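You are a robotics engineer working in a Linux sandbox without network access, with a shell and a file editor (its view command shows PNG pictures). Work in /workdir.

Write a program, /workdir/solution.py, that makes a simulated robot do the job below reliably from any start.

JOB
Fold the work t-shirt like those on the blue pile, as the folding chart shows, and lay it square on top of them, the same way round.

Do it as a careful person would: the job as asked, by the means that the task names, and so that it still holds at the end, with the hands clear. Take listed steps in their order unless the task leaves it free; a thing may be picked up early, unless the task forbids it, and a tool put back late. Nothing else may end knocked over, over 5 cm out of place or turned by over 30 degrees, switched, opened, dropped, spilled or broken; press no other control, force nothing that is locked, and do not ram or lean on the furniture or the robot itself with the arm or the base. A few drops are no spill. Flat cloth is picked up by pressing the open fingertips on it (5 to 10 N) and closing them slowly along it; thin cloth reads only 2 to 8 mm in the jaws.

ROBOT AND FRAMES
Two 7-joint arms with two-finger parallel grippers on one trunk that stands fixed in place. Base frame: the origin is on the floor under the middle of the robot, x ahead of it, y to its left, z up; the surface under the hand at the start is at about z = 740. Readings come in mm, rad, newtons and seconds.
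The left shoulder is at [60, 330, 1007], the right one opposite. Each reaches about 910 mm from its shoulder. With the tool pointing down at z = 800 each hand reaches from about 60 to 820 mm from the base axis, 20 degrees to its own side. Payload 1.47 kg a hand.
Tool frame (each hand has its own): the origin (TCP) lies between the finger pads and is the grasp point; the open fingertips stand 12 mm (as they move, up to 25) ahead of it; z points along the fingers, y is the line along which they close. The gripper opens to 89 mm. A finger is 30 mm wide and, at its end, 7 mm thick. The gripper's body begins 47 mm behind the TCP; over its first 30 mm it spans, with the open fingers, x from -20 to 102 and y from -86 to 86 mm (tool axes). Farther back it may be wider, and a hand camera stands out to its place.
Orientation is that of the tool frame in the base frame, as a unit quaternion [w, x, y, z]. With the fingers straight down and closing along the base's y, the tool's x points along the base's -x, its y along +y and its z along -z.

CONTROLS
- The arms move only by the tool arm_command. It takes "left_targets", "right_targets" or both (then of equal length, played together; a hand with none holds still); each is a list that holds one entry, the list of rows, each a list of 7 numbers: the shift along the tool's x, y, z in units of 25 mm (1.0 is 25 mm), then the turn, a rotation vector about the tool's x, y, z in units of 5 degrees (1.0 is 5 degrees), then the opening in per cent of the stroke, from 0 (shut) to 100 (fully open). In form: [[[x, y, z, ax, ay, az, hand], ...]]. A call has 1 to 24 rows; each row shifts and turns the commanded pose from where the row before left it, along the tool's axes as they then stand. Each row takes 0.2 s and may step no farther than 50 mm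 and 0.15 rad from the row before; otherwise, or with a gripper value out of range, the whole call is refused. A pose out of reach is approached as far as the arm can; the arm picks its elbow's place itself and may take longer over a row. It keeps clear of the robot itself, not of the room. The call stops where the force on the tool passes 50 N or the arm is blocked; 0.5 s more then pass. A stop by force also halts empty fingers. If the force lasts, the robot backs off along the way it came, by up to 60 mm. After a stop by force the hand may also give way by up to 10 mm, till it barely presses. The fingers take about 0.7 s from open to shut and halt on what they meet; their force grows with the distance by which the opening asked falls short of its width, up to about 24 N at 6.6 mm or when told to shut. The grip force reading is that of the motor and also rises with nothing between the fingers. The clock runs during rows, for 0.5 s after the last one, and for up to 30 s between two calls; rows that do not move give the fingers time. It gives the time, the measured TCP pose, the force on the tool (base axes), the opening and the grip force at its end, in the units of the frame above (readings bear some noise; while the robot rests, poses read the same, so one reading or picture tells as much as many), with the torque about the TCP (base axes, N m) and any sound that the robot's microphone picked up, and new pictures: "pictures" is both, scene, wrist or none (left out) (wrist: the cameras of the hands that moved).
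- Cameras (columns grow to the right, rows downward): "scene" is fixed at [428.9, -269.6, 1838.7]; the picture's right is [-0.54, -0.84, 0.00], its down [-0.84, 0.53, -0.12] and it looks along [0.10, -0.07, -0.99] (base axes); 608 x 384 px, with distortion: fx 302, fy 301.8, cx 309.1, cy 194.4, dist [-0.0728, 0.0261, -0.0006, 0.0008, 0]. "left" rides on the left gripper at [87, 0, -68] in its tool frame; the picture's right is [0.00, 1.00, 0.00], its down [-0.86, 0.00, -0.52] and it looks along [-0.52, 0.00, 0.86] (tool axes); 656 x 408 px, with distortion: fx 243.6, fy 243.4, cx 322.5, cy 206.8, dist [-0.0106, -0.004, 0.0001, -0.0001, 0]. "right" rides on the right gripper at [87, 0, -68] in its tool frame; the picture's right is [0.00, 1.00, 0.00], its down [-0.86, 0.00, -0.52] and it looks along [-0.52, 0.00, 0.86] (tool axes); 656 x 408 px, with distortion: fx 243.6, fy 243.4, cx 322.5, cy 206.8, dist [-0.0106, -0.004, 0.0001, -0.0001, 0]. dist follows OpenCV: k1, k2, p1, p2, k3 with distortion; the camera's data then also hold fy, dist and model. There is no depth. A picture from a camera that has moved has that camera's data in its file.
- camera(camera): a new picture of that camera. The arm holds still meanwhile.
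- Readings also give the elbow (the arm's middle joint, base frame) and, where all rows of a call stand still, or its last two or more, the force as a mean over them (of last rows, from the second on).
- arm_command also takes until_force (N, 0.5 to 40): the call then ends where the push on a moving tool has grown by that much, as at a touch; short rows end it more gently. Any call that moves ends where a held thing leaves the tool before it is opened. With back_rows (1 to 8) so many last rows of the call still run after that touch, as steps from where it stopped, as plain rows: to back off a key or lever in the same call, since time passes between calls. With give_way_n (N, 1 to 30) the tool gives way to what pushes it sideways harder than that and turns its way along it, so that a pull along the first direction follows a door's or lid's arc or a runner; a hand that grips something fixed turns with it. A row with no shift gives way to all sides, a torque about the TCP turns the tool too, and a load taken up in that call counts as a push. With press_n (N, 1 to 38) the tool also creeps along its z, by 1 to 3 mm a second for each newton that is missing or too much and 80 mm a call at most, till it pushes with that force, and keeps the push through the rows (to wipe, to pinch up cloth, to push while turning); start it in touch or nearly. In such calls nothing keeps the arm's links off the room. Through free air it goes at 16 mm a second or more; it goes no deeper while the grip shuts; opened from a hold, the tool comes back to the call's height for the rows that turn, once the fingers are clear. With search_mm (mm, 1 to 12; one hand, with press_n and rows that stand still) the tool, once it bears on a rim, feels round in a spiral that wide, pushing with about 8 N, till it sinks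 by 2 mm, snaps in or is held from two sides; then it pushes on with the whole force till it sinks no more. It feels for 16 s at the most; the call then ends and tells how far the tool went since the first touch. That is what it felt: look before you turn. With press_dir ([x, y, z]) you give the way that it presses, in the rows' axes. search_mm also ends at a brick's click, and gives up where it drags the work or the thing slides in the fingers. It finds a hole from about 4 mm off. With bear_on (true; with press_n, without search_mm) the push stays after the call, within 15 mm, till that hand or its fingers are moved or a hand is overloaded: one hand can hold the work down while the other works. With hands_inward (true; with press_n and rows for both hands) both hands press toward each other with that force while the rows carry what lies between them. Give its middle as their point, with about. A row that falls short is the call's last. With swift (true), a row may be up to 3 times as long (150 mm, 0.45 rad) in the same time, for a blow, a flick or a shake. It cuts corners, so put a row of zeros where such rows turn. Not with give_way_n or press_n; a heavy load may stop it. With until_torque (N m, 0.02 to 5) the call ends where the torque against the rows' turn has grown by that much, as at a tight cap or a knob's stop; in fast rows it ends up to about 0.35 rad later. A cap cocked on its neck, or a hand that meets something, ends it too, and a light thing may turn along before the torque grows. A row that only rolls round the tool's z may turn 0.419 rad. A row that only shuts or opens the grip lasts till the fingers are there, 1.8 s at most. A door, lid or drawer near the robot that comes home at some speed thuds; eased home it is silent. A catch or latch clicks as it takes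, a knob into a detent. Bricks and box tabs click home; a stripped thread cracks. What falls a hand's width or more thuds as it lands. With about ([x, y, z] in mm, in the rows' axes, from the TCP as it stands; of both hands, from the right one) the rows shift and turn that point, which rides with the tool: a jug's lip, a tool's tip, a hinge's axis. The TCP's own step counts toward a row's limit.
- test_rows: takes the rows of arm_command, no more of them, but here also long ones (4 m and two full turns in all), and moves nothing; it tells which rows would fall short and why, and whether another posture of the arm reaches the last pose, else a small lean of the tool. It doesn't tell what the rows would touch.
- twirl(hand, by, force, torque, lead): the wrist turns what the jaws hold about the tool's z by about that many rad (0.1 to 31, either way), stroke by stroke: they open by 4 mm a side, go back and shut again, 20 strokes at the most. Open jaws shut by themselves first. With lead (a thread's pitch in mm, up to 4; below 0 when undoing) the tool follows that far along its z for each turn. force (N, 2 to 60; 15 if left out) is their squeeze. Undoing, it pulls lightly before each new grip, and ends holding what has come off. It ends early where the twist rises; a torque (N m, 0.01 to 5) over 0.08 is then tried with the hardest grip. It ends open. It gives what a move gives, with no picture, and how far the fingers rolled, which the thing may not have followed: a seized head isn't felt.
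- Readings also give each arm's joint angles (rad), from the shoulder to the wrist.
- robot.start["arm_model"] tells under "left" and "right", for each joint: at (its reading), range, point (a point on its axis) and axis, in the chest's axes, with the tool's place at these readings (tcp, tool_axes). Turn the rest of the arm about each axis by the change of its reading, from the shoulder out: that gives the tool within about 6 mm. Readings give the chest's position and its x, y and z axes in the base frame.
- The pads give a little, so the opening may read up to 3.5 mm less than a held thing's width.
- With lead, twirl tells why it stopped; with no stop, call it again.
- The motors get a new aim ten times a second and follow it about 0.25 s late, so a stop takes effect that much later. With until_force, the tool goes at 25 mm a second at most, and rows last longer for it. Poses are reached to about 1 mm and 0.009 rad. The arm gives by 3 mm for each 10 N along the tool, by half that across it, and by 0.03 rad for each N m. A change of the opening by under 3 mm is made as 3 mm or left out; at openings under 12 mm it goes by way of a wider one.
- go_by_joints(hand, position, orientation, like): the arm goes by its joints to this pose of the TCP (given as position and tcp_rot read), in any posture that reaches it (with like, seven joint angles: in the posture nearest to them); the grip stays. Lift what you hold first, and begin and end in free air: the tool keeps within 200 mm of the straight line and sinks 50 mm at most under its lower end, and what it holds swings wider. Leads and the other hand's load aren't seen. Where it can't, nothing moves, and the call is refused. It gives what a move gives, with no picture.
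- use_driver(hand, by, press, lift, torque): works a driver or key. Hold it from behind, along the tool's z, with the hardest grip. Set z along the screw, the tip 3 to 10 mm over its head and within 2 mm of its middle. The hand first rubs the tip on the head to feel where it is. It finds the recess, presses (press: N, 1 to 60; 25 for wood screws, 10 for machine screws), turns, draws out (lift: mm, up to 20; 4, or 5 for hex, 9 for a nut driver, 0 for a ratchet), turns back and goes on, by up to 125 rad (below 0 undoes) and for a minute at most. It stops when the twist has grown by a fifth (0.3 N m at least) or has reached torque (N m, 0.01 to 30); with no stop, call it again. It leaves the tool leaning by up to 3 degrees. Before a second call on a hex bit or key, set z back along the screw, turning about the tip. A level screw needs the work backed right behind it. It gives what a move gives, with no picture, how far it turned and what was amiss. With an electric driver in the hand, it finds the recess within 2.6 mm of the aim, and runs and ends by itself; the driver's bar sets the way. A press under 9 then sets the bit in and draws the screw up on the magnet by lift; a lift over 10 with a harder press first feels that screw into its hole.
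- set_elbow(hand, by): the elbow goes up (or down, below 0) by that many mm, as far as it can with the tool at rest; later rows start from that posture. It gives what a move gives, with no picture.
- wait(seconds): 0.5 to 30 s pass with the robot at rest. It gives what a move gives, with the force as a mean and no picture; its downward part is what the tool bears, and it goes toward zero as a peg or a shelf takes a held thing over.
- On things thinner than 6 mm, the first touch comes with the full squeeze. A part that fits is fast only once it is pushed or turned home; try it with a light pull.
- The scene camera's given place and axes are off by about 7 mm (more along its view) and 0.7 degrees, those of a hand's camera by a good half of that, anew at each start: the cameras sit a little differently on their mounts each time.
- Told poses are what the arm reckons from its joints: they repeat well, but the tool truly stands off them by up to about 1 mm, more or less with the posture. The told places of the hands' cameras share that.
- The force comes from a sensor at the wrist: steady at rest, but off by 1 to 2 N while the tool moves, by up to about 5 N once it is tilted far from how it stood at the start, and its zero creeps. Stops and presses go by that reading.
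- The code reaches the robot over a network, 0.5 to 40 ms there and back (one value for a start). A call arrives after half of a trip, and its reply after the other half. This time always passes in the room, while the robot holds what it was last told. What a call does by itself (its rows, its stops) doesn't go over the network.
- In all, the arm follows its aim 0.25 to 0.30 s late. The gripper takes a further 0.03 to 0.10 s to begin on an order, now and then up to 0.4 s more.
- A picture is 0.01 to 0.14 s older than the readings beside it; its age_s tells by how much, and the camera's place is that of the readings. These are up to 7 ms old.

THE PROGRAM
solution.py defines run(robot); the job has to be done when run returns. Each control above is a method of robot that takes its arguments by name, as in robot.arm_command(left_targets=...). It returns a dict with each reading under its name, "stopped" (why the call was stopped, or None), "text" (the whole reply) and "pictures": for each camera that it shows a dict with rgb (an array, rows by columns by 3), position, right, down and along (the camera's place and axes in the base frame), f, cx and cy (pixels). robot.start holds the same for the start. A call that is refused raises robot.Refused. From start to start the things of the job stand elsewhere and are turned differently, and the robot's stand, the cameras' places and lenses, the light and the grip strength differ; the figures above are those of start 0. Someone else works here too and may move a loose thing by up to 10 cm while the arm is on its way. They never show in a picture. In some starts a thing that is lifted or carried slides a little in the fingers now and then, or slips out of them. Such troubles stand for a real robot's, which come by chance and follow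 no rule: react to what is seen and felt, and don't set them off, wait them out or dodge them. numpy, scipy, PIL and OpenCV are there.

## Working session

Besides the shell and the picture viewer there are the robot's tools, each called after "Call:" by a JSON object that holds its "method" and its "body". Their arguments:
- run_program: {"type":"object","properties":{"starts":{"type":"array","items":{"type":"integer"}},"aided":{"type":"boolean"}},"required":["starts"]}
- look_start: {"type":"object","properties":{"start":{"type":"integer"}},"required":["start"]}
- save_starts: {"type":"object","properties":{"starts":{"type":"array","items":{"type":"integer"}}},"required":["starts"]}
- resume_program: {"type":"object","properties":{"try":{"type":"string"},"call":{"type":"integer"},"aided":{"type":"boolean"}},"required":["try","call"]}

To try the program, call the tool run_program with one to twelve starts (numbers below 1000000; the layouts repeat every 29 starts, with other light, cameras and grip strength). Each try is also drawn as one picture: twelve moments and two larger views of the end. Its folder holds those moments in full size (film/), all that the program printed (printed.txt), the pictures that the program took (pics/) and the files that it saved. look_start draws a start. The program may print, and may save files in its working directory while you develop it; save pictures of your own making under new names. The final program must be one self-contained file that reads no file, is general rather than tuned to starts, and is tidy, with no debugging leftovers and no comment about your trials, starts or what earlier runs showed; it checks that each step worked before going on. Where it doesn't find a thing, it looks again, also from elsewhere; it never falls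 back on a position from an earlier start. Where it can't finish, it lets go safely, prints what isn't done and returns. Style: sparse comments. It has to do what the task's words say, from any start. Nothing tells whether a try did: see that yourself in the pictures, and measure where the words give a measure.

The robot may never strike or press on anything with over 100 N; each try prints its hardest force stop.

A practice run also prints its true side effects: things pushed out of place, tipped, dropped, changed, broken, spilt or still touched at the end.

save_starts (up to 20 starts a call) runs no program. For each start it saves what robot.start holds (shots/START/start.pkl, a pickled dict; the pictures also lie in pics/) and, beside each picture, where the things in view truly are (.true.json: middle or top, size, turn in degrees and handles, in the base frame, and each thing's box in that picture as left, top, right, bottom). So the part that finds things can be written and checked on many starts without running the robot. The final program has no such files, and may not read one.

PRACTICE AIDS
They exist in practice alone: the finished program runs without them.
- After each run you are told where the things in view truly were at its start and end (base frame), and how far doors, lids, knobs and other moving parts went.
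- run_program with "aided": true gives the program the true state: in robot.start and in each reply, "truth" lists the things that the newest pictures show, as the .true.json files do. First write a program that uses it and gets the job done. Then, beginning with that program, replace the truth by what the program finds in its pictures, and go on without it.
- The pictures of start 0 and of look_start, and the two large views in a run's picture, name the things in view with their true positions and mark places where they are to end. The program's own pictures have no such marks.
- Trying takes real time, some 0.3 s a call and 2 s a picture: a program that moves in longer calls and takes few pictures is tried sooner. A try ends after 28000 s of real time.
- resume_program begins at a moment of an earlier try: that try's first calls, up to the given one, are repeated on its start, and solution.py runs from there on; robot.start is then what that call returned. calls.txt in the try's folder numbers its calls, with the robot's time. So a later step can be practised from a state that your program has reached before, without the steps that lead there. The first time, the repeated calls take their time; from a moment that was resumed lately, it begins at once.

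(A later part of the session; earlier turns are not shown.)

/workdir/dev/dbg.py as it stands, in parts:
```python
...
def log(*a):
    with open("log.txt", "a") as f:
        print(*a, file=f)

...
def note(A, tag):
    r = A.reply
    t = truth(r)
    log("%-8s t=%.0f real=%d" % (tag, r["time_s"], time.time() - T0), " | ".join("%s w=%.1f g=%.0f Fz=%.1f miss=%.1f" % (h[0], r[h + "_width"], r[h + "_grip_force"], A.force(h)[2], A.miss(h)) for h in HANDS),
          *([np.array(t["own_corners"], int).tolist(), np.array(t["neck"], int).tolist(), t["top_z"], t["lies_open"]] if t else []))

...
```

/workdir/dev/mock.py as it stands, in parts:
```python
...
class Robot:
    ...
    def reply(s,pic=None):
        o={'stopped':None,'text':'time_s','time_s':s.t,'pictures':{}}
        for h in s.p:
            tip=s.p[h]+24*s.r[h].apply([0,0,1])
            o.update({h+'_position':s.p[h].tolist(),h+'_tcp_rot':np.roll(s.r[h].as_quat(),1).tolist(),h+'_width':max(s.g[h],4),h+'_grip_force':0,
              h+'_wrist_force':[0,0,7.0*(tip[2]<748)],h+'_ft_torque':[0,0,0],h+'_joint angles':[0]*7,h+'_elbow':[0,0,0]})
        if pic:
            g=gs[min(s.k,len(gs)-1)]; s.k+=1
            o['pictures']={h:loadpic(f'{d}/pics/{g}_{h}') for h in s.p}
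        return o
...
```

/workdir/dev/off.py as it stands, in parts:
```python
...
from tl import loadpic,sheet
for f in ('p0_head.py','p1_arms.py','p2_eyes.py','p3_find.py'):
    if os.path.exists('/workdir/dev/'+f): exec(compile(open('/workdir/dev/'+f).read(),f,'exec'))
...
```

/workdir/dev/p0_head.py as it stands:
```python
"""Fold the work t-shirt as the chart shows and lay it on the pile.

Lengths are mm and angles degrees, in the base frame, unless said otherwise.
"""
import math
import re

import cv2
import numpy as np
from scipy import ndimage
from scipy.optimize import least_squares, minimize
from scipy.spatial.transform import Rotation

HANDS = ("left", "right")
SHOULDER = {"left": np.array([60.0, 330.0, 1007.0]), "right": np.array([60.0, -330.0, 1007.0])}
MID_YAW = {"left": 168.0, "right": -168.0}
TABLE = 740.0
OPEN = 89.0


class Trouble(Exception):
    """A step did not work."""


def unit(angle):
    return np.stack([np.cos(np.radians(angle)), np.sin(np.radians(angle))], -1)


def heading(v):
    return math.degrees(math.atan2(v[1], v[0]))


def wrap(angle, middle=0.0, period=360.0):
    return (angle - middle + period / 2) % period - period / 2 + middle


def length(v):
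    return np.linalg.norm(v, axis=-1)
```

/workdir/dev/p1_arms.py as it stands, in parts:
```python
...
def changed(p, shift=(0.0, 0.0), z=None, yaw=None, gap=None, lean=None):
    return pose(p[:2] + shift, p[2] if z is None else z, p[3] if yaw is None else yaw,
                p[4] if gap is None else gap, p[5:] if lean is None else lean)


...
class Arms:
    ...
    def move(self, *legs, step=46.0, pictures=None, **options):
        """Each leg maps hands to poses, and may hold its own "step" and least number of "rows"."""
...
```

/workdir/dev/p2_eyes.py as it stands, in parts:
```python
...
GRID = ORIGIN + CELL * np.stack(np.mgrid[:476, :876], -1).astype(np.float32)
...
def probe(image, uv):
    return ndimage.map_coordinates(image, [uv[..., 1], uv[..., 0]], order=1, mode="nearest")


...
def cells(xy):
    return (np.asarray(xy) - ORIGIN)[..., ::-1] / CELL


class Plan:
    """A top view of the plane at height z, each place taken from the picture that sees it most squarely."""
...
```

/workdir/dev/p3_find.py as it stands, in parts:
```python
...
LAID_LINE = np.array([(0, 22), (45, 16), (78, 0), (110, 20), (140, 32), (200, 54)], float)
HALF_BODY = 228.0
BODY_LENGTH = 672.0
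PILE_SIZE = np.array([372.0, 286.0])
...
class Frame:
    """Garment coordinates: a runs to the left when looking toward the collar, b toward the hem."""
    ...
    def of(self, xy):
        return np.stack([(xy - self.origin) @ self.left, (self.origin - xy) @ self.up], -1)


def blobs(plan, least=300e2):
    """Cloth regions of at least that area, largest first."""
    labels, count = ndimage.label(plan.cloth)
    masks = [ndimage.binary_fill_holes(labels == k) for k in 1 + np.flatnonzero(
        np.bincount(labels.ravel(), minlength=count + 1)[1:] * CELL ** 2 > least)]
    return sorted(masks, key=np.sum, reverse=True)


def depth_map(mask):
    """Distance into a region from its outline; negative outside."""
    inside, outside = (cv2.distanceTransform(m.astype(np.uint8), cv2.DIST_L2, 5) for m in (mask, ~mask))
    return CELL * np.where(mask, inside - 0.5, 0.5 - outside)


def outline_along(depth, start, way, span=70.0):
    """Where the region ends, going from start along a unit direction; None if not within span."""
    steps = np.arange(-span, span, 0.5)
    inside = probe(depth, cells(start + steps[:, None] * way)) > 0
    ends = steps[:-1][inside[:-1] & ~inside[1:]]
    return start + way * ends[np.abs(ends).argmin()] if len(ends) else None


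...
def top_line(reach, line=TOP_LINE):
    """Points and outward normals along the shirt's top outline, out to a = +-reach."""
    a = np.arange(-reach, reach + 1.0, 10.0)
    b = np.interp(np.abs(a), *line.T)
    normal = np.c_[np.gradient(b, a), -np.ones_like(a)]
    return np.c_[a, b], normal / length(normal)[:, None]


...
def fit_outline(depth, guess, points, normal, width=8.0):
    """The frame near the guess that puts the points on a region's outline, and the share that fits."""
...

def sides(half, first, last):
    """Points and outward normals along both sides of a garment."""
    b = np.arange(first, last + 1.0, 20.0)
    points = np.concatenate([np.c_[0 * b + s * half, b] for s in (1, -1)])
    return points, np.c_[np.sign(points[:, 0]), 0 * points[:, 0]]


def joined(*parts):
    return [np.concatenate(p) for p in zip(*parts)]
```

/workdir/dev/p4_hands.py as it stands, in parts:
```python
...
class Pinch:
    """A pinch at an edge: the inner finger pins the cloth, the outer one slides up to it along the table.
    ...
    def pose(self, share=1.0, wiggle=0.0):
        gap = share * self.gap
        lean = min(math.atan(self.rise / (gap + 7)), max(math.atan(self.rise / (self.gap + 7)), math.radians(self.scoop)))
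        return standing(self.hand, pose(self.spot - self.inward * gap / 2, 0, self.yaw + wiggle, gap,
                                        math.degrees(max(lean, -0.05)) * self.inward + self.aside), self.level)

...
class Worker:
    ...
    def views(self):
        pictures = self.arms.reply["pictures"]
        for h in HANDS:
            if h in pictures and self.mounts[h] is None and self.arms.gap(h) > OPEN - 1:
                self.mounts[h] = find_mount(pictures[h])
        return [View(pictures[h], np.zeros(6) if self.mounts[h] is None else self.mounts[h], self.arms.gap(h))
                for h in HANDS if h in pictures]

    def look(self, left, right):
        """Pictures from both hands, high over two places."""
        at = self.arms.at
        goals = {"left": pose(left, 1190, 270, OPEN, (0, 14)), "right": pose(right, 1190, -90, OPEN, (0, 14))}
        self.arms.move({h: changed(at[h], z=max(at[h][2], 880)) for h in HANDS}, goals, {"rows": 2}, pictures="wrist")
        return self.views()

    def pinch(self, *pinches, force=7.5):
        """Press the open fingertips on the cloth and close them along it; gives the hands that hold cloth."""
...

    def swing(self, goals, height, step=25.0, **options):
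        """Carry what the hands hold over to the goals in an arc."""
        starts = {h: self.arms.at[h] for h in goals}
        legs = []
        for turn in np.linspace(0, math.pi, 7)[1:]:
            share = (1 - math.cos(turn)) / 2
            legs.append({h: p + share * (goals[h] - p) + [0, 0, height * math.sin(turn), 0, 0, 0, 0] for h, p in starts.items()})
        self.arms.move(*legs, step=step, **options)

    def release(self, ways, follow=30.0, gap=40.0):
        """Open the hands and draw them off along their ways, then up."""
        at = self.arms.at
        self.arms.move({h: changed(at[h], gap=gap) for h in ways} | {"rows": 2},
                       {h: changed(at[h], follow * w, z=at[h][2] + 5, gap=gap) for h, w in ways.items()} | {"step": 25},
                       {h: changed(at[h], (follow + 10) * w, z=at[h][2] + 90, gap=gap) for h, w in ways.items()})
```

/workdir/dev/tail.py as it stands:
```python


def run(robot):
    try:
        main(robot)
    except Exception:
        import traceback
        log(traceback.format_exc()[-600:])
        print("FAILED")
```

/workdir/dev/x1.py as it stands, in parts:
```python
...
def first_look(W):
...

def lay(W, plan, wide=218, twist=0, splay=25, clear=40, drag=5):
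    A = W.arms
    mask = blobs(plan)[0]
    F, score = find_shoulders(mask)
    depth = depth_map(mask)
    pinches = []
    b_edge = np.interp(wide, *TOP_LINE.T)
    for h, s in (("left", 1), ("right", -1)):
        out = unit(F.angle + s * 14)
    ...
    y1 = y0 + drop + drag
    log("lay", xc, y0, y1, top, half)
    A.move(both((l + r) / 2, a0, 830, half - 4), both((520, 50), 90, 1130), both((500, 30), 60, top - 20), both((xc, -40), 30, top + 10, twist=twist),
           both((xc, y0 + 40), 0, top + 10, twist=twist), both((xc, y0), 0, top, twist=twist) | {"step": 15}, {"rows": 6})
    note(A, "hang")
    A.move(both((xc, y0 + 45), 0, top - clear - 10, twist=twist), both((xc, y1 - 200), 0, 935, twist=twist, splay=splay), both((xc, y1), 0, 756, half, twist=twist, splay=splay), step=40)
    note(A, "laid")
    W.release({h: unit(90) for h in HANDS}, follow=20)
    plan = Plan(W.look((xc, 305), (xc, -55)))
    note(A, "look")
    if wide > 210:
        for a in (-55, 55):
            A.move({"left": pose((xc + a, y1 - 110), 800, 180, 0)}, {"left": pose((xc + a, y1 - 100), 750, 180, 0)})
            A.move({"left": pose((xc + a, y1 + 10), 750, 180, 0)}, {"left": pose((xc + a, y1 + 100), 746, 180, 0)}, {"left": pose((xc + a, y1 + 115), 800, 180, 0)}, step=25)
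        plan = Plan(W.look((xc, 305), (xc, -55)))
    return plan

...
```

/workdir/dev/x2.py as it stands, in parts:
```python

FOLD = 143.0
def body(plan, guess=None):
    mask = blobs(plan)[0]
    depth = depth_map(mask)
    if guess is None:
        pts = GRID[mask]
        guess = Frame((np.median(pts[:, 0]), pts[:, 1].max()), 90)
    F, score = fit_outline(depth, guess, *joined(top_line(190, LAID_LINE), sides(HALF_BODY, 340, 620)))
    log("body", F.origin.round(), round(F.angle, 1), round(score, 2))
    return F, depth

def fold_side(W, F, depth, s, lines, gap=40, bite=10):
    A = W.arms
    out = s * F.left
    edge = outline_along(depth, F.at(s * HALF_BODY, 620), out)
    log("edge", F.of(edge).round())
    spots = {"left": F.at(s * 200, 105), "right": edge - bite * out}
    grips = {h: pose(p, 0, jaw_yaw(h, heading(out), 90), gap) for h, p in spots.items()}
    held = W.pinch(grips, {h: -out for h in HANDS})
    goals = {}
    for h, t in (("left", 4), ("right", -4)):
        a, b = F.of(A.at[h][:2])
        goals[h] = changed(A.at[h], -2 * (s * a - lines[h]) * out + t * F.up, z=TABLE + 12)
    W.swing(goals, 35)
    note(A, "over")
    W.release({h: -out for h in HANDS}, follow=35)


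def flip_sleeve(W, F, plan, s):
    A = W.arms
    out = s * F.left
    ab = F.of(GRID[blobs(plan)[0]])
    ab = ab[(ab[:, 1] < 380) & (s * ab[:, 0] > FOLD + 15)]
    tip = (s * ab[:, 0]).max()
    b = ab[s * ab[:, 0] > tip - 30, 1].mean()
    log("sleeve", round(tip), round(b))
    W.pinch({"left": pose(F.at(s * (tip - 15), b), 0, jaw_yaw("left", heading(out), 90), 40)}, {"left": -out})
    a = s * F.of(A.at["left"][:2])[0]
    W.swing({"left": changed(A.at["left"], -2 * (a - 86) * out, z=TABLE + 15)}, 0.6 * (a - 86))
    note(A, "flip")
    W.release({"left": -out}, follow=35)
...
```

View /workdir/v/a.png

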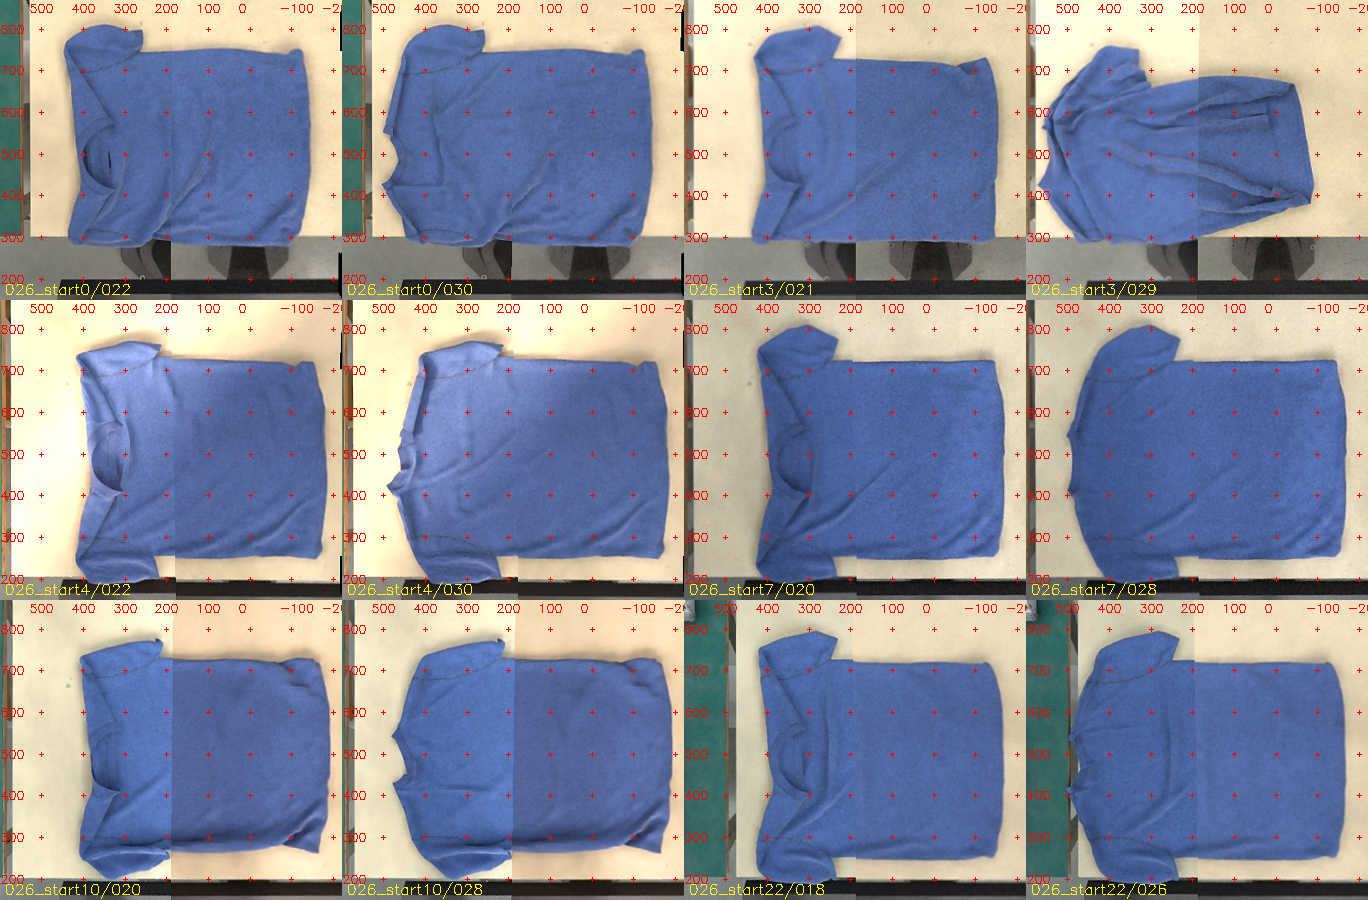

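```bash
cd /workdir/dev && sed -i 's/^HALF_BODY = 228.0/HALF_BODY = 236.0/; s/^BODY_LENGTH = 672.0/BODY_LENGTH = 675.0/' p3_find.py && cat >> p3_find.py <<'E'
def across(b, reach, sign):
    """Points and outward normals along a line across a garment."""
    a = np.arange(-reach, reach + 1.0, 20.0)
    return np.c_[a, 0 * a + b], np.c_[0 * a, 0 * a + sign]


E
python3 - <<'E'
s=open('p3_find.py').read()
s=s.replace('''def sides(half, first, last):
    """Points and outward normals along both sides of a garment."""
    b = np.arange(first, last + 1.0, 20.0)
    points = np.concatenate([np.c_[0 * b + s * half, b] for s in (1, -1)])
    return points, np.c_[np.sign(points[:, 0]), 0 * points[:, 0]]
''','''def side(a, first, last):
    """Points and outward normals along one side of a garment."""
    b = np.arange(first, last + 1.0, 20.0)
    return np.c_[0 * b + a, b], np.c_[0 * b + np.sign(a), 0 * b]
''')
open('p3_find.py','w').write(s)
s=open('p4_hands.py').read()
s=s.replace("math.degrees(max(lean, -0.05))","math.degrees(max(lean, -0.1))")
open('p4_hands.py','w').write(s)
s=open('x1.py').read()
s=s[:s.index("    plan = Plan(W.look((xc, 305)")]+"    return Frame((xc, y1 + 96), 90)\n\n"
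s=s.replace("wide=218, twist=0, splay=25","wide=235, twist=-10, splay=30")
s+='''
FOLD = 143.0
def survey(W, F):
    plan = Plan(W.look((F.at(0, 200)[0], min(F.at(0, 200)[1], 340)), F.at(0, 560)))
    note(W.arms, "look")
    mask = max(blobs(plan), key=lambda m: probe(m.astype(float), cells(F.at(0, np.arange(100, 350, 20)))).sum())
    return mask, depth_map(mask)

def fit(depth, F, tag, *parts):
    F, score = fit_outline(depth, F, *joined(*parts))
    log(tag, F.origin.round(), round(F.angle, 1), round(score, 2))
    return F

def open_yoke(W, F):
    A = W.arms
    for k in range(5):
        mask, depth = survey(W, F)
        F = fit(depth, F, "laid", side(-HALF_BODY, 340, 620), across(BODY_LENGTH, 120, 1), *[side(HALF_BODY, 340, 620)] * int(W.near < 260))
        lack = {a: F.of(outline_along(depth, F.at(a, 70), F.up, 110))[1] - np.interp(abs(a), *LAID_LINE.T) for a in (-105, 105)}
        log("lack", {a: round(v) for a, v in lack.items()})
        a = max(lack, key=lack.get)
        if lack[a] < 15 or k == 4:
            return F, mask, depth
        top = np.interp(abs(a), *LAID_LINE.T)
        if lack[a] > 45:
            edge = top + 2 * lack[a] - 8
            W.pinch(Pinch("left", F.at(a, edge), -F.up, 0, gap=45, deep=12, rise=-2.0, scoop=0), force=6)
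            W.swing({"left": changed(A.at["left"], F.at(a, top + 33) - A.at["left"][:2], z=TABLE + 8)}, 45)
            W.release({"left": F.up}, follow=35)
        else:
            at = lambda b, z: {"left": pose(F.at(a, b), z, 180, 0)}
            b = top + 2 * lack[a]
            A.move(at(b + 25, 800), at(b + 20, 749), at(top + 20, 748) | {"step": 25}, at(top - 10, 746) | {"step": 25}, at(top - 20, 800))

def fold_far(W, F, mask, depth, by):
    A = W.arms
    out = -F.left
    ab = F.of(GRID[mask]); ab = ab[ab[:, 1] < 380]
    tip = -ab[:, 0].min(); b = ab[-ab[:, 0] > tip - 20, 1].mean()
    edges = {"left": F.at(-tip, b), "right": outline_along(depth, F.at(-HALF_BODY, 610), out)}
    log("far", {h: F.of(e).round() for h, e in edges.items()})
    ps = [Pinch(h, e, -out, 90, deep=35) for h, e in edges.items()]
    W.pinch(*ps)
    A.move({h: changed(A.at[h], z=TABLE + 10) for h in HANDS}, {h: changed(A.at[h], (by + 6) * out, z=TABLE + 10) for h in HANDS}, step=20)
    note(A, "drag")
    G = Frame(F.origin + by * out, F.angle)
    goals = {}
    for p, t in zip(ps, (2, -2)):
        a, b = F.of(p.spot)
        goals[p.hand] = pose(G.at(-(2 * (FOLD + 7) + a), b - t), TABLE + 12, p.yaw, 0)
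    W.swing(goals, {h: 0.36 * length(g[:2] - A.at[h][:2]) for h, g in goals.items()})
    note(A, "over")
    W.release({h: -out for h in HANDS}, follow=35)
    return G

def fold_near(W, F, depth):
    A = W.arms
    out = F.left
    edge = outline_along(depth, F.at(HALF_BODY, 610), out)
    far = F.of(outline_along(depth, F.at(-FOLD, 610), -out))[0]
    log("near", F.of(edge).round(), round(far))
    ps = [Pinch("left", F.at(215, 105), -out, 90, gap=40, deep=35, rise=0), Pinch("right", edge, -out, 90)]
    W.pinch(*ps)
    goals = {}
    for p, t, line in zip(ps, (3, -3), (FOLD + 5, far + 2 * FOLD + 7)):
        a, b = F.of(p.spot)
        goals[p.hand] = pose(F.at(2 * line - a, b - t), TABLE + 12, p.yaw, 0)
    W.swing(goals, dict.fromkeys(HANDS, 35))
    W.release({h: -out for h in HANDS}, follow=35)

def flip_sleeve(W, F, mask, s):
    A = W.arms
    out = s * F.left
    ab = F.of(GRID[mask])
    ab = ab[(ab[:, 1] < 380) & (s * ab[:, 0] > FOLD + 15)]
    if len(ab) < 20:
        return
    tip = (s * ab[:, 0]).max()
    b = ab[s * ab[:, 0] > tip - 30, 1].mean()
    log("sleeve", round(tip), round(b))
    p = Pinch("left", F.at(s * tip, b), -out, 90)
    W.pinch(p)
    a = tip - 35
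    W.swing({"left": pose(F.at(s * (2 * 92 - a), b), TABLE + 15, p.yaw, 0)}, {"left": 0.6 * (a - 86)})
    W.release({"left": -out}, follow=35)

def fold_hem(W, F, depth):
    A = W.arms
    ps = []
    for h, s in (("left", -1), ("right", 1)):
        a = F.of(outline_along(depth, F.at(s * FOLD, 645), s * F.left))[0]
        edge = outline_along(depth, F.at(a - s * 28, BODY_LENGTH), -F.up)
        ps.append(Pinch(h, edge, F.up, 0, gap=62, deep=50, rise=5, scoop=10))
        log("hem", F.of(edge).round(), ps[-1].skew, ps[-1].aside.round())
    W.pinch(*ps)
    def at(G, b, z):
        return {p.hand: pose(G.at(F.of(p.spot)[0], b), z, p.yaw, 0) for p in ps}
    b0 = np.mean([F.of(p.spot)[1] for p in ps])
    A.move(at(F, b0, 800), at(F, b0 + 50, 1080), at(F, b0 - 150, 1000), {"rows": 2}, step=30, pictures="both")
    note(A, "up")
    plan = Plan(W.views())
    pts = F.of(GRID[plan.cloth]); top = np.percentile(pts[(np.abs(pts[:, 0]) < 100) & (pts[:, 1] > 0), 1], 0.1)
    G = fit(depth_map(plan.cloth), Frame(F.at(0, top), F.angle), "collar", top_line(130, LAID_LINE), side(FOLD, 70, 200), side(-FOLD, 70, 200))
    G = Frame(G.origin, F.angle)
    A.move(at(G, 230, 940), at(G, 140, 855), at(G, 85, 765), step=30)
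    note(A, "down")
    W.release({h: F.up for h in HANDS}, follow=35)
    return G

def main(robot):
    W = Worker(robot)
    F = lay(W, first_look(W))
    F, mask, depth = open_yoke(W, F)
    F = fit(depth, F, "flat", top_line(190, LAID_LINE), side(-HALF_BODY, 340, 620))
    F = fold_far(W, F, mask, depth, max(545, W.near + 265) - F.at(0, 340)[0])
    mask, depth = survey(W, F)
    F = fit(depth, F, "half", top_line(130, LAID_LINE), side(-FOLD, 70, 620))
    fold_near(W, F, depth)
    mask, depth = survey(W, F)
    flip_sleeve(W, F, mask, 1)
    mask, depth = survey(W, F)
    F = fit(depth, F, "strip", top_line(130, LAID_LINE), side(-FOLD, 70, 620), side(FOLD, 70, 620))
    G = fold_hem(W, F, depth)
    W.look(G.at(0, 100), G.at(0, 460))
    note(W.arms, "end")
'''
open('x1.py','w').write(s)
s=open('p4_hands.py').read()
s=s.replace("def swing(self, goals, height,","def swing(self, goals, heights,").replace("[0, 0, height * math.sin(turn)","[0, 0, heights[h] * math.sin(turn)")
open('p4_hands.py','w').write(s)
s=open('x1.py').read()
s=s.replace("z=TABLE + 8)}, 45)",'z=TABLE + 8)}, {"left": 45})')
open('x1.py','w').write(s)
E
./mk.sh p0_head.py p1_arms.py p2_eyes.py p3_find.py p4_hands.py dbg.py x1.py tail.py; mkdir -p /tmp/mk; sed -i "s#o\['pictures'\]={h:loadpic(f'{d}/pics/{g}_{h}') for h in s.p}#o['pictures']={h:loadpic((glob.glob('/workdir/runs/'+g.split('/')[0]+'*')[0]+'/pics/'+g.split('/')[1] if '/' in g else f'{d}/pics/{g}')+'_'+h) for h in s.p}#" mock.py; ls ../runs/026_start7/pics | grep left.png | tr '\n' ' '; N=30 python3 mock.py 026_start7 "['000','005','006','020','028','019_start22/051','019_start22/059','019_start22/067','020_start22/082']"
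```

```text
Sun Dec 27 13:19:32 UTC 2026
000_left.png 005_left.png 006_left.png 020_left.png 028_left.png grips [641.  92.] 15 0.73 [(([439., 271.]), 299, (0)), (([ 562., -164.]), -89, (0))]
lay 490 -169.7314533830783 414.0185466169217 1358.75 226.42476682376645
laid [481. 508.] 90.6 0.97
lack {-105: 88, 105: 89}
laid [482. 509.] 90.6 0.97
lack {-105: 8, 105: 7}
flat [483. 508.] 90.6 0.91
far {'left': ([-325.,  195.]), 'right': ([-237.,  610.])}
half [551. 484.] 87.5 0.96
near [233. 610.] -134
sleeve 262 171
strip [555. 484.] 86.5 0.87
hem [-111.  671.] -15 [13. -4.]
hem [101. 672.] 0 [-0.  0.]
collar [549. 307.] 90.3 0.87
mock time 109
```

```bash
cd /workdir/dev && ls && cat mk.sh && wc -l *.py && cat p0_head.py p1_arms.py
```

```text
chain.py
dbg.py
e1.py
e2.py
e3.py
e4.py
e5.py
e6.py
e7.py
e8.py
e9.py
lg.sh
lib0.py
mk.sh
mo.py
mock.py
off.py
ov.py
p0_head.py
p1_arms.py
p2_eyes.py
p3_find.py
p4_hands.py
pv.py
raw.py
t1.py
t2.py
t3.py
t4.py
t5.py
t6.py
t7.py
tail.py
tl.py
x1.py
x2.py
x3.py
#!/bin/bash
cd /workdir/dev; cat "$@" > ../solution.py; python3 -m py_compile ../solution.py; date
   39 chain.py
   37 dbg.py
   21 e1.py
   24 e2.py
   38 e3.py
   10 e4.py
   13 e5.py
   16 e6.py
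   35 e7.py
   22 e8.py
   25 e9.py
  185 lib0.py
   31 mo.py
   42 mock.py
   36 off.py
   12 ov.py
   40 p0_head.py
  180 p1_arms.py
  113 p2_eyes.py
  119 p3_find.py
   92 p4_hands.py
   14 pv.py
   11 raw.py
    8 t1.py
   14 t2.py
   55 t3.py
   24 t4.py
   10 t5.py
   14 t6.py
    8 t7.py
    9 tail.py
   39 tl.py
  171 x1.py
  100 x2.py
   15 x3.py
 1622 total
"""Fold the work t-shirt as the chart shows and lay it on the pile.

Lengths are mm and angles degrees, in the base frame, unless said otherwise.
"""
import math
import re

import cv2
import numpy as np
from scipy import ndimage
from scipy.optimize import least_squares, minimize
from scipy.spatial.transform import Rotation

HANDS = ("left", "right")
SHOULDER = {"left": np.array([60.0, 330.0, 1007.0]), "right": np.array([60.0, -330.0, 1007.0])}
MID_YAW = {"left": 168.0, "right": -168.0}
TABLE = 740.0
OPEN = 89.0


class Trouble(Exception):
    """A step did not work."""


def unit(angle):
    return np.stack([np.cos(np.radians(angle)), np.sin(np.radians(angle))], -1)


def heading(v):
    return math.degrees(math.atan2(v[1], v[0]))


def wrap(angle, middle=0.0, period=360.0):
    return (angle - middle + period / 2) % period - period / 2 + middle


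def length(v):
    return np.linalg.norm(v, axis=-1)


# ---------------------------------------------------------------- arms

def pose(xy, z, yaw, gap, lean=(0.0, 0.0)):
    """Middle of the fingertips, turn about the vertical, jaw gap, and the way the tips lean."""
    return np.array([xy[0], xy[1], z, yaw, gap, lean[0], lean[1]], float)


def changed(p, shift=(0.0, 0.0), z=None, yaw=None, gap=None, lean=None):
    return pose(p[:2] + shift, p[2] if z is None else z, p[3] if yaw is None else yaw,
                p[4] if gap is None else gap, p[5:] if lean is None else lean)


def tip_length(gap):
    return np.interp(gap, [0, 30, 45, 60, 75, OPEN], [24.6, 24.6, 23.6, 21.0, 17.0, 12.5])


def tool_axis(lean):
    size = np.radians(length(lean))[..., None]
    return np.concatenate([np.radians(lean) * np.sinc(size / np.pi), -np.cos(size)], -1)


def reach(hand, poses):
    """The outward way, the lean that the reach demands along it, and how far poses still lie beyond reach."""
    poses = np.atleast_2d(poses)
    tips, back = poses[:, :3] - SHOULDER[hand], 247.0 + tip_length(poses[:, 4])
    outward = tips[:, :2] / length(tips[:, :2])[:, None]
    extra = np.arange(0.0, 110.0, 0.5)
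    axis = tool_axis(poses[:, None, 5:] + extra[:, None] * outward[:, None])
    wrist = tips[:, None] - back[:, None, None] * axis
    along = (wrist * axis).sum(-1)
    stretch = np.hypot(along, length(wrist - along[..., None] * axis) - 76.0)
    allowed = -axis[..., 2] > np.cos(np.radians(np.minimum(42.0 + 0.4 * (poses[:, 2:3] - TABLE), 110.0)))
    stretch[:, 1:][~allowed[:, 1:]] = np.inf
    cramped = np.clip(200.0 - length(wrist[:, 0, :2]), 0.0, 120.0) * (tips[:, 2] < 0)
    lean = extra[np.maximum(stretch, 628.0).argmin(1)] - np.degrees(cramped / back)
    return outward, lean, np.maximum(stretch.min(1) - 630.0, 0.0)


def tool_poses(hand, poses):
    """TCP positions and rotations for poses; the tool leans as far as the reach demands."""
    poses = np.atleast_2d(poses)
    outward, more, beyond = reach(hand, poses)
    lean = poses[:, 5:] + more[:, None] * outward
    reached = poses[:, :3] - np.c_[beyond[:, None] * outward, 0 * beyond]
    tilt = Rotation.from_rotvec(np.c_[lean[:, 1], -lean[:, 0], 0 * more], degrees=True)
    turn = tilt * Rotation.from_euler("z", poses[:, 3], degrees=True) * Rotation.from_rotvec([0, np.pi, 0])
    return reached - tip_length(poses[:, 4])[:, None] * tool_axis(lean), turn


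def standing(hand, p, level):
    """The pose at the height that puts the lowest finger corner at a level."""
    axes = tool_poses(hand, changed(p, z=level))[1][0].as_matrix()
    return changed(p, z=level + 14.0 * abs(axes[2, 0]) + (p[4] / 2 + 7.0) * abs(axes[2, 1]))


def jaw_yaw(hand, closing, camera):
    """Yaw that closes the jaws along one heading, with the camera nearest to another."""
    yaw = wrap(closing + 90.0, camera + 180.0, 180.0)
    return wrap(yaw, MID_YAW[hand])


class Arms:
    """Plays paths of poses as rows and keeps track of where the hands were sent."""

    def __init__(self, robot):
        self.robot, self.reply = robot, robot.start
        self.sent = {h: self.measured(h) for h in HANDS}
        self.at = {h: self.read_pose(h, MID_YAW[h], self.gap(h)) for h in HANDS}

    def measured(self, hand):
        w, x, y, z = self.reply[hand + "_tcp_rot"]
        return np.array(self.reply[hand + "_position"], float), Rotation.from_quat([x, y, z, w])

    def gap(self, hand):
        return self.reply[hand + "_width"]

    def force(self, hand):
        return np.array(self.reply[hand + "_wrist_force"], float)

    def torque(self, hand):
        return 1000.0 * np.array(self.reply[hand + "_ft_torque"], float)

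    def read_pose(self, hand, near_yaw, gap):
        place, turn = self.measured(hand)
        axis = turn.apply([0, 0, 1])
        lean = unit(heading(axis)) * math.degrees(math.acos(np.clip(-axis[2], -1, 1)))
        upright = Rotation.from_rotvec([-lean[1], lean[0], 0], degrees=True) * turn
        tip = place + tip_length(gap) * axis
        return pose(tip, tip[2], wrap(heading(upright.apply([-1, 0, 0])), near_yaw), gap, lean)

    def miss(self, hand):
        return length(self.measured(hand)[0] - tool_poses(hand, self.at[hand])[0][0])

    def sample(self, start, goals, step, least):
        """Poses from start to goals, spaced so that no row is too long for any hand."""
        share = np.linspace(0, 1, 25)
        cost = np.full(24, 1e-6)
        for h, goal in goals.items():
            places, turns = tool_poses(h, start[h] + share[:, None] * (goal - start[h]))
            angles = (turns[:-1].inv() * turns[1:]).magnitude()
            roll_only = abs(goal[3] - start[h][3]) / 24 * math.pi / 180
            cost = np.maximum(cost, np.maximum(length(np.diff(places, axis=0)) / step,
                                               np.maximum(angles, roll_only) / 0.13))
        total = np.r_[0, np.cumsum(cost)]
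        count = max(least, math.ceil(total[-1] - 0.02))
        shares = np.interp(np.linspace(0, total[-1], count + 1)[1:], total, share)
        return [{h: start[h] + s * (goals[h] - start[h]) for h in goals} for s in shares]

    def move(self, *legs, step=46.0, pictures=None, **options):
        """Each leg maps hands to poses, and may hold its own "step" and least number of "rows"."""
        hands = [h for h in HANDS if any(h in leg for leg in legs)]
        here, path = {h: self.at[h] for h in hands}, []
        for leg in legs:
            goals = {h: leg.get(h, here[h]) for h in hands}
            path += self.sample(here, goals, leg.get("step", step), leg.get("rows", 1))
            here = goals
        shortfalls = 0
        while path:
            done = self.send(path[:24], pictures if len(path) <= 24 else None, options)
            if self.reply["stopped"] and "out of reach" not in self.reply["stopped"]:
                if "until_force" in options:
                    return self.reply
                raise Trouble("a move was stopped: " + self.reply["stopped"])
            shortfalls += done < len(path[:24])
            if shortfalls > 5:
                raise Trouble("an arm cannot get where it should")
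            path = path[done + 2 * (done < len(path[:24])):] or path[-1:] * (done < len(path[:24]))
        return self.reply

    def send(self, path, pictures, options):
        """One call; gives how many poses of the path were passed."""
        hands = list(path[0])
        aims = {h: tool_poses(h, [p[h] for p in path]) for h in hands}
        rows, trace, passed = {h: [] for h in hands}, {h: [self.sent[h]] for h in hands}, []
        for k, poses in enumerate(path):
            shift = {h: aims[h][0][k] - trace[h][-1][0] for h in hands}
            turn = {h: (trace[h][-1][1].inv() * aims[h][1][k]).as_rotvec() for h in hands}
            parts = max(1, *(math.ceil(max(length(shift[h]) / 49.5, length(turn[h]) / 0.148)) for h in hands))
            for part in range(min(parts, 24 - len(passed))):
                for h in hands:
                    place, axes = trace[h][-1]
                    rows[h].append([*axes.inv().apply(shift[h] / parts) / 25.0, *np.degrees(turn[h] / parts) / 5.0,
                                    np.clip(100.0 * poses[h][4] / OPEN, 0.0, 100.0)])
                    trace[h].append((place + shift[h] / parts, axes * Rotation.from_rotvec(turn[h] / parts)))
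                passed.append(k + (part == parts - 1))
        targets = {h + "_targets": [np.array(rows[h]).tolist()] for h in hands}
        self.reply = self.robot.arm_command(**targets, **options, **({"pictures": pictures} if pictures else {}))
        short = dict(re.findall(r"(left|right) hand out of reach.*?row (\d+)", self.reply["text"]))
        last = min(map(int, short.values()), default=len(passed))
        for h in hands:
            self.at[h] = path[max(passed[last - 1], 1) - 1][h]
            (place, axes), (aim, aim_axes) = self.measured(h), trace[h][last]
            if h in short:
                self.sent[h] = place, axes
            elif self.reply["stopped"] and not short:
                self.sent[h] = place, axes
                self.at[h] = self.read_pose(h, self.at[h][3], self.at[h][4])
            elif length(self.force(h)) < 2.5:
                self.sent[h] = (aim + place) / 2, aim_axes * Rotation.from_rotvec((aim_axes.inv() * axes).as_rotvec() / 2)
            else:
                self.sent[h] = aim, aim_axes
        return passed[last - 1]

    def reposture(self, hand, goal):
        """Go to a pose in free air with the elbow straight above the arm."""
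        (place,), turn = tool_poses(hand, goal)
        side = -1.0 if hand == "left" else 1.0
        bearing = heading(place - SHOULDER[hand])
        like = [math.radians(side * bearing), -0.1, 0.0, 1.7, 0.0, 1.5,
                math.radians(side * (bearing - goal[3]) - 180.0)]
        x, y, z, w = turn[0].as_quat().tolist()
        try:
            self.reply = self.robot.go_by_joints(hand=hand, position=place.tolist(), orientation=[w, x, y, z], like=like)
        except self.robot.Refused:
            return self.move({hand: goal})
        self.sent[hand] = self.measured(hand)
        self.at[hand] = changed(goal, gap=self.at[hand][4])
        return self.reply
```

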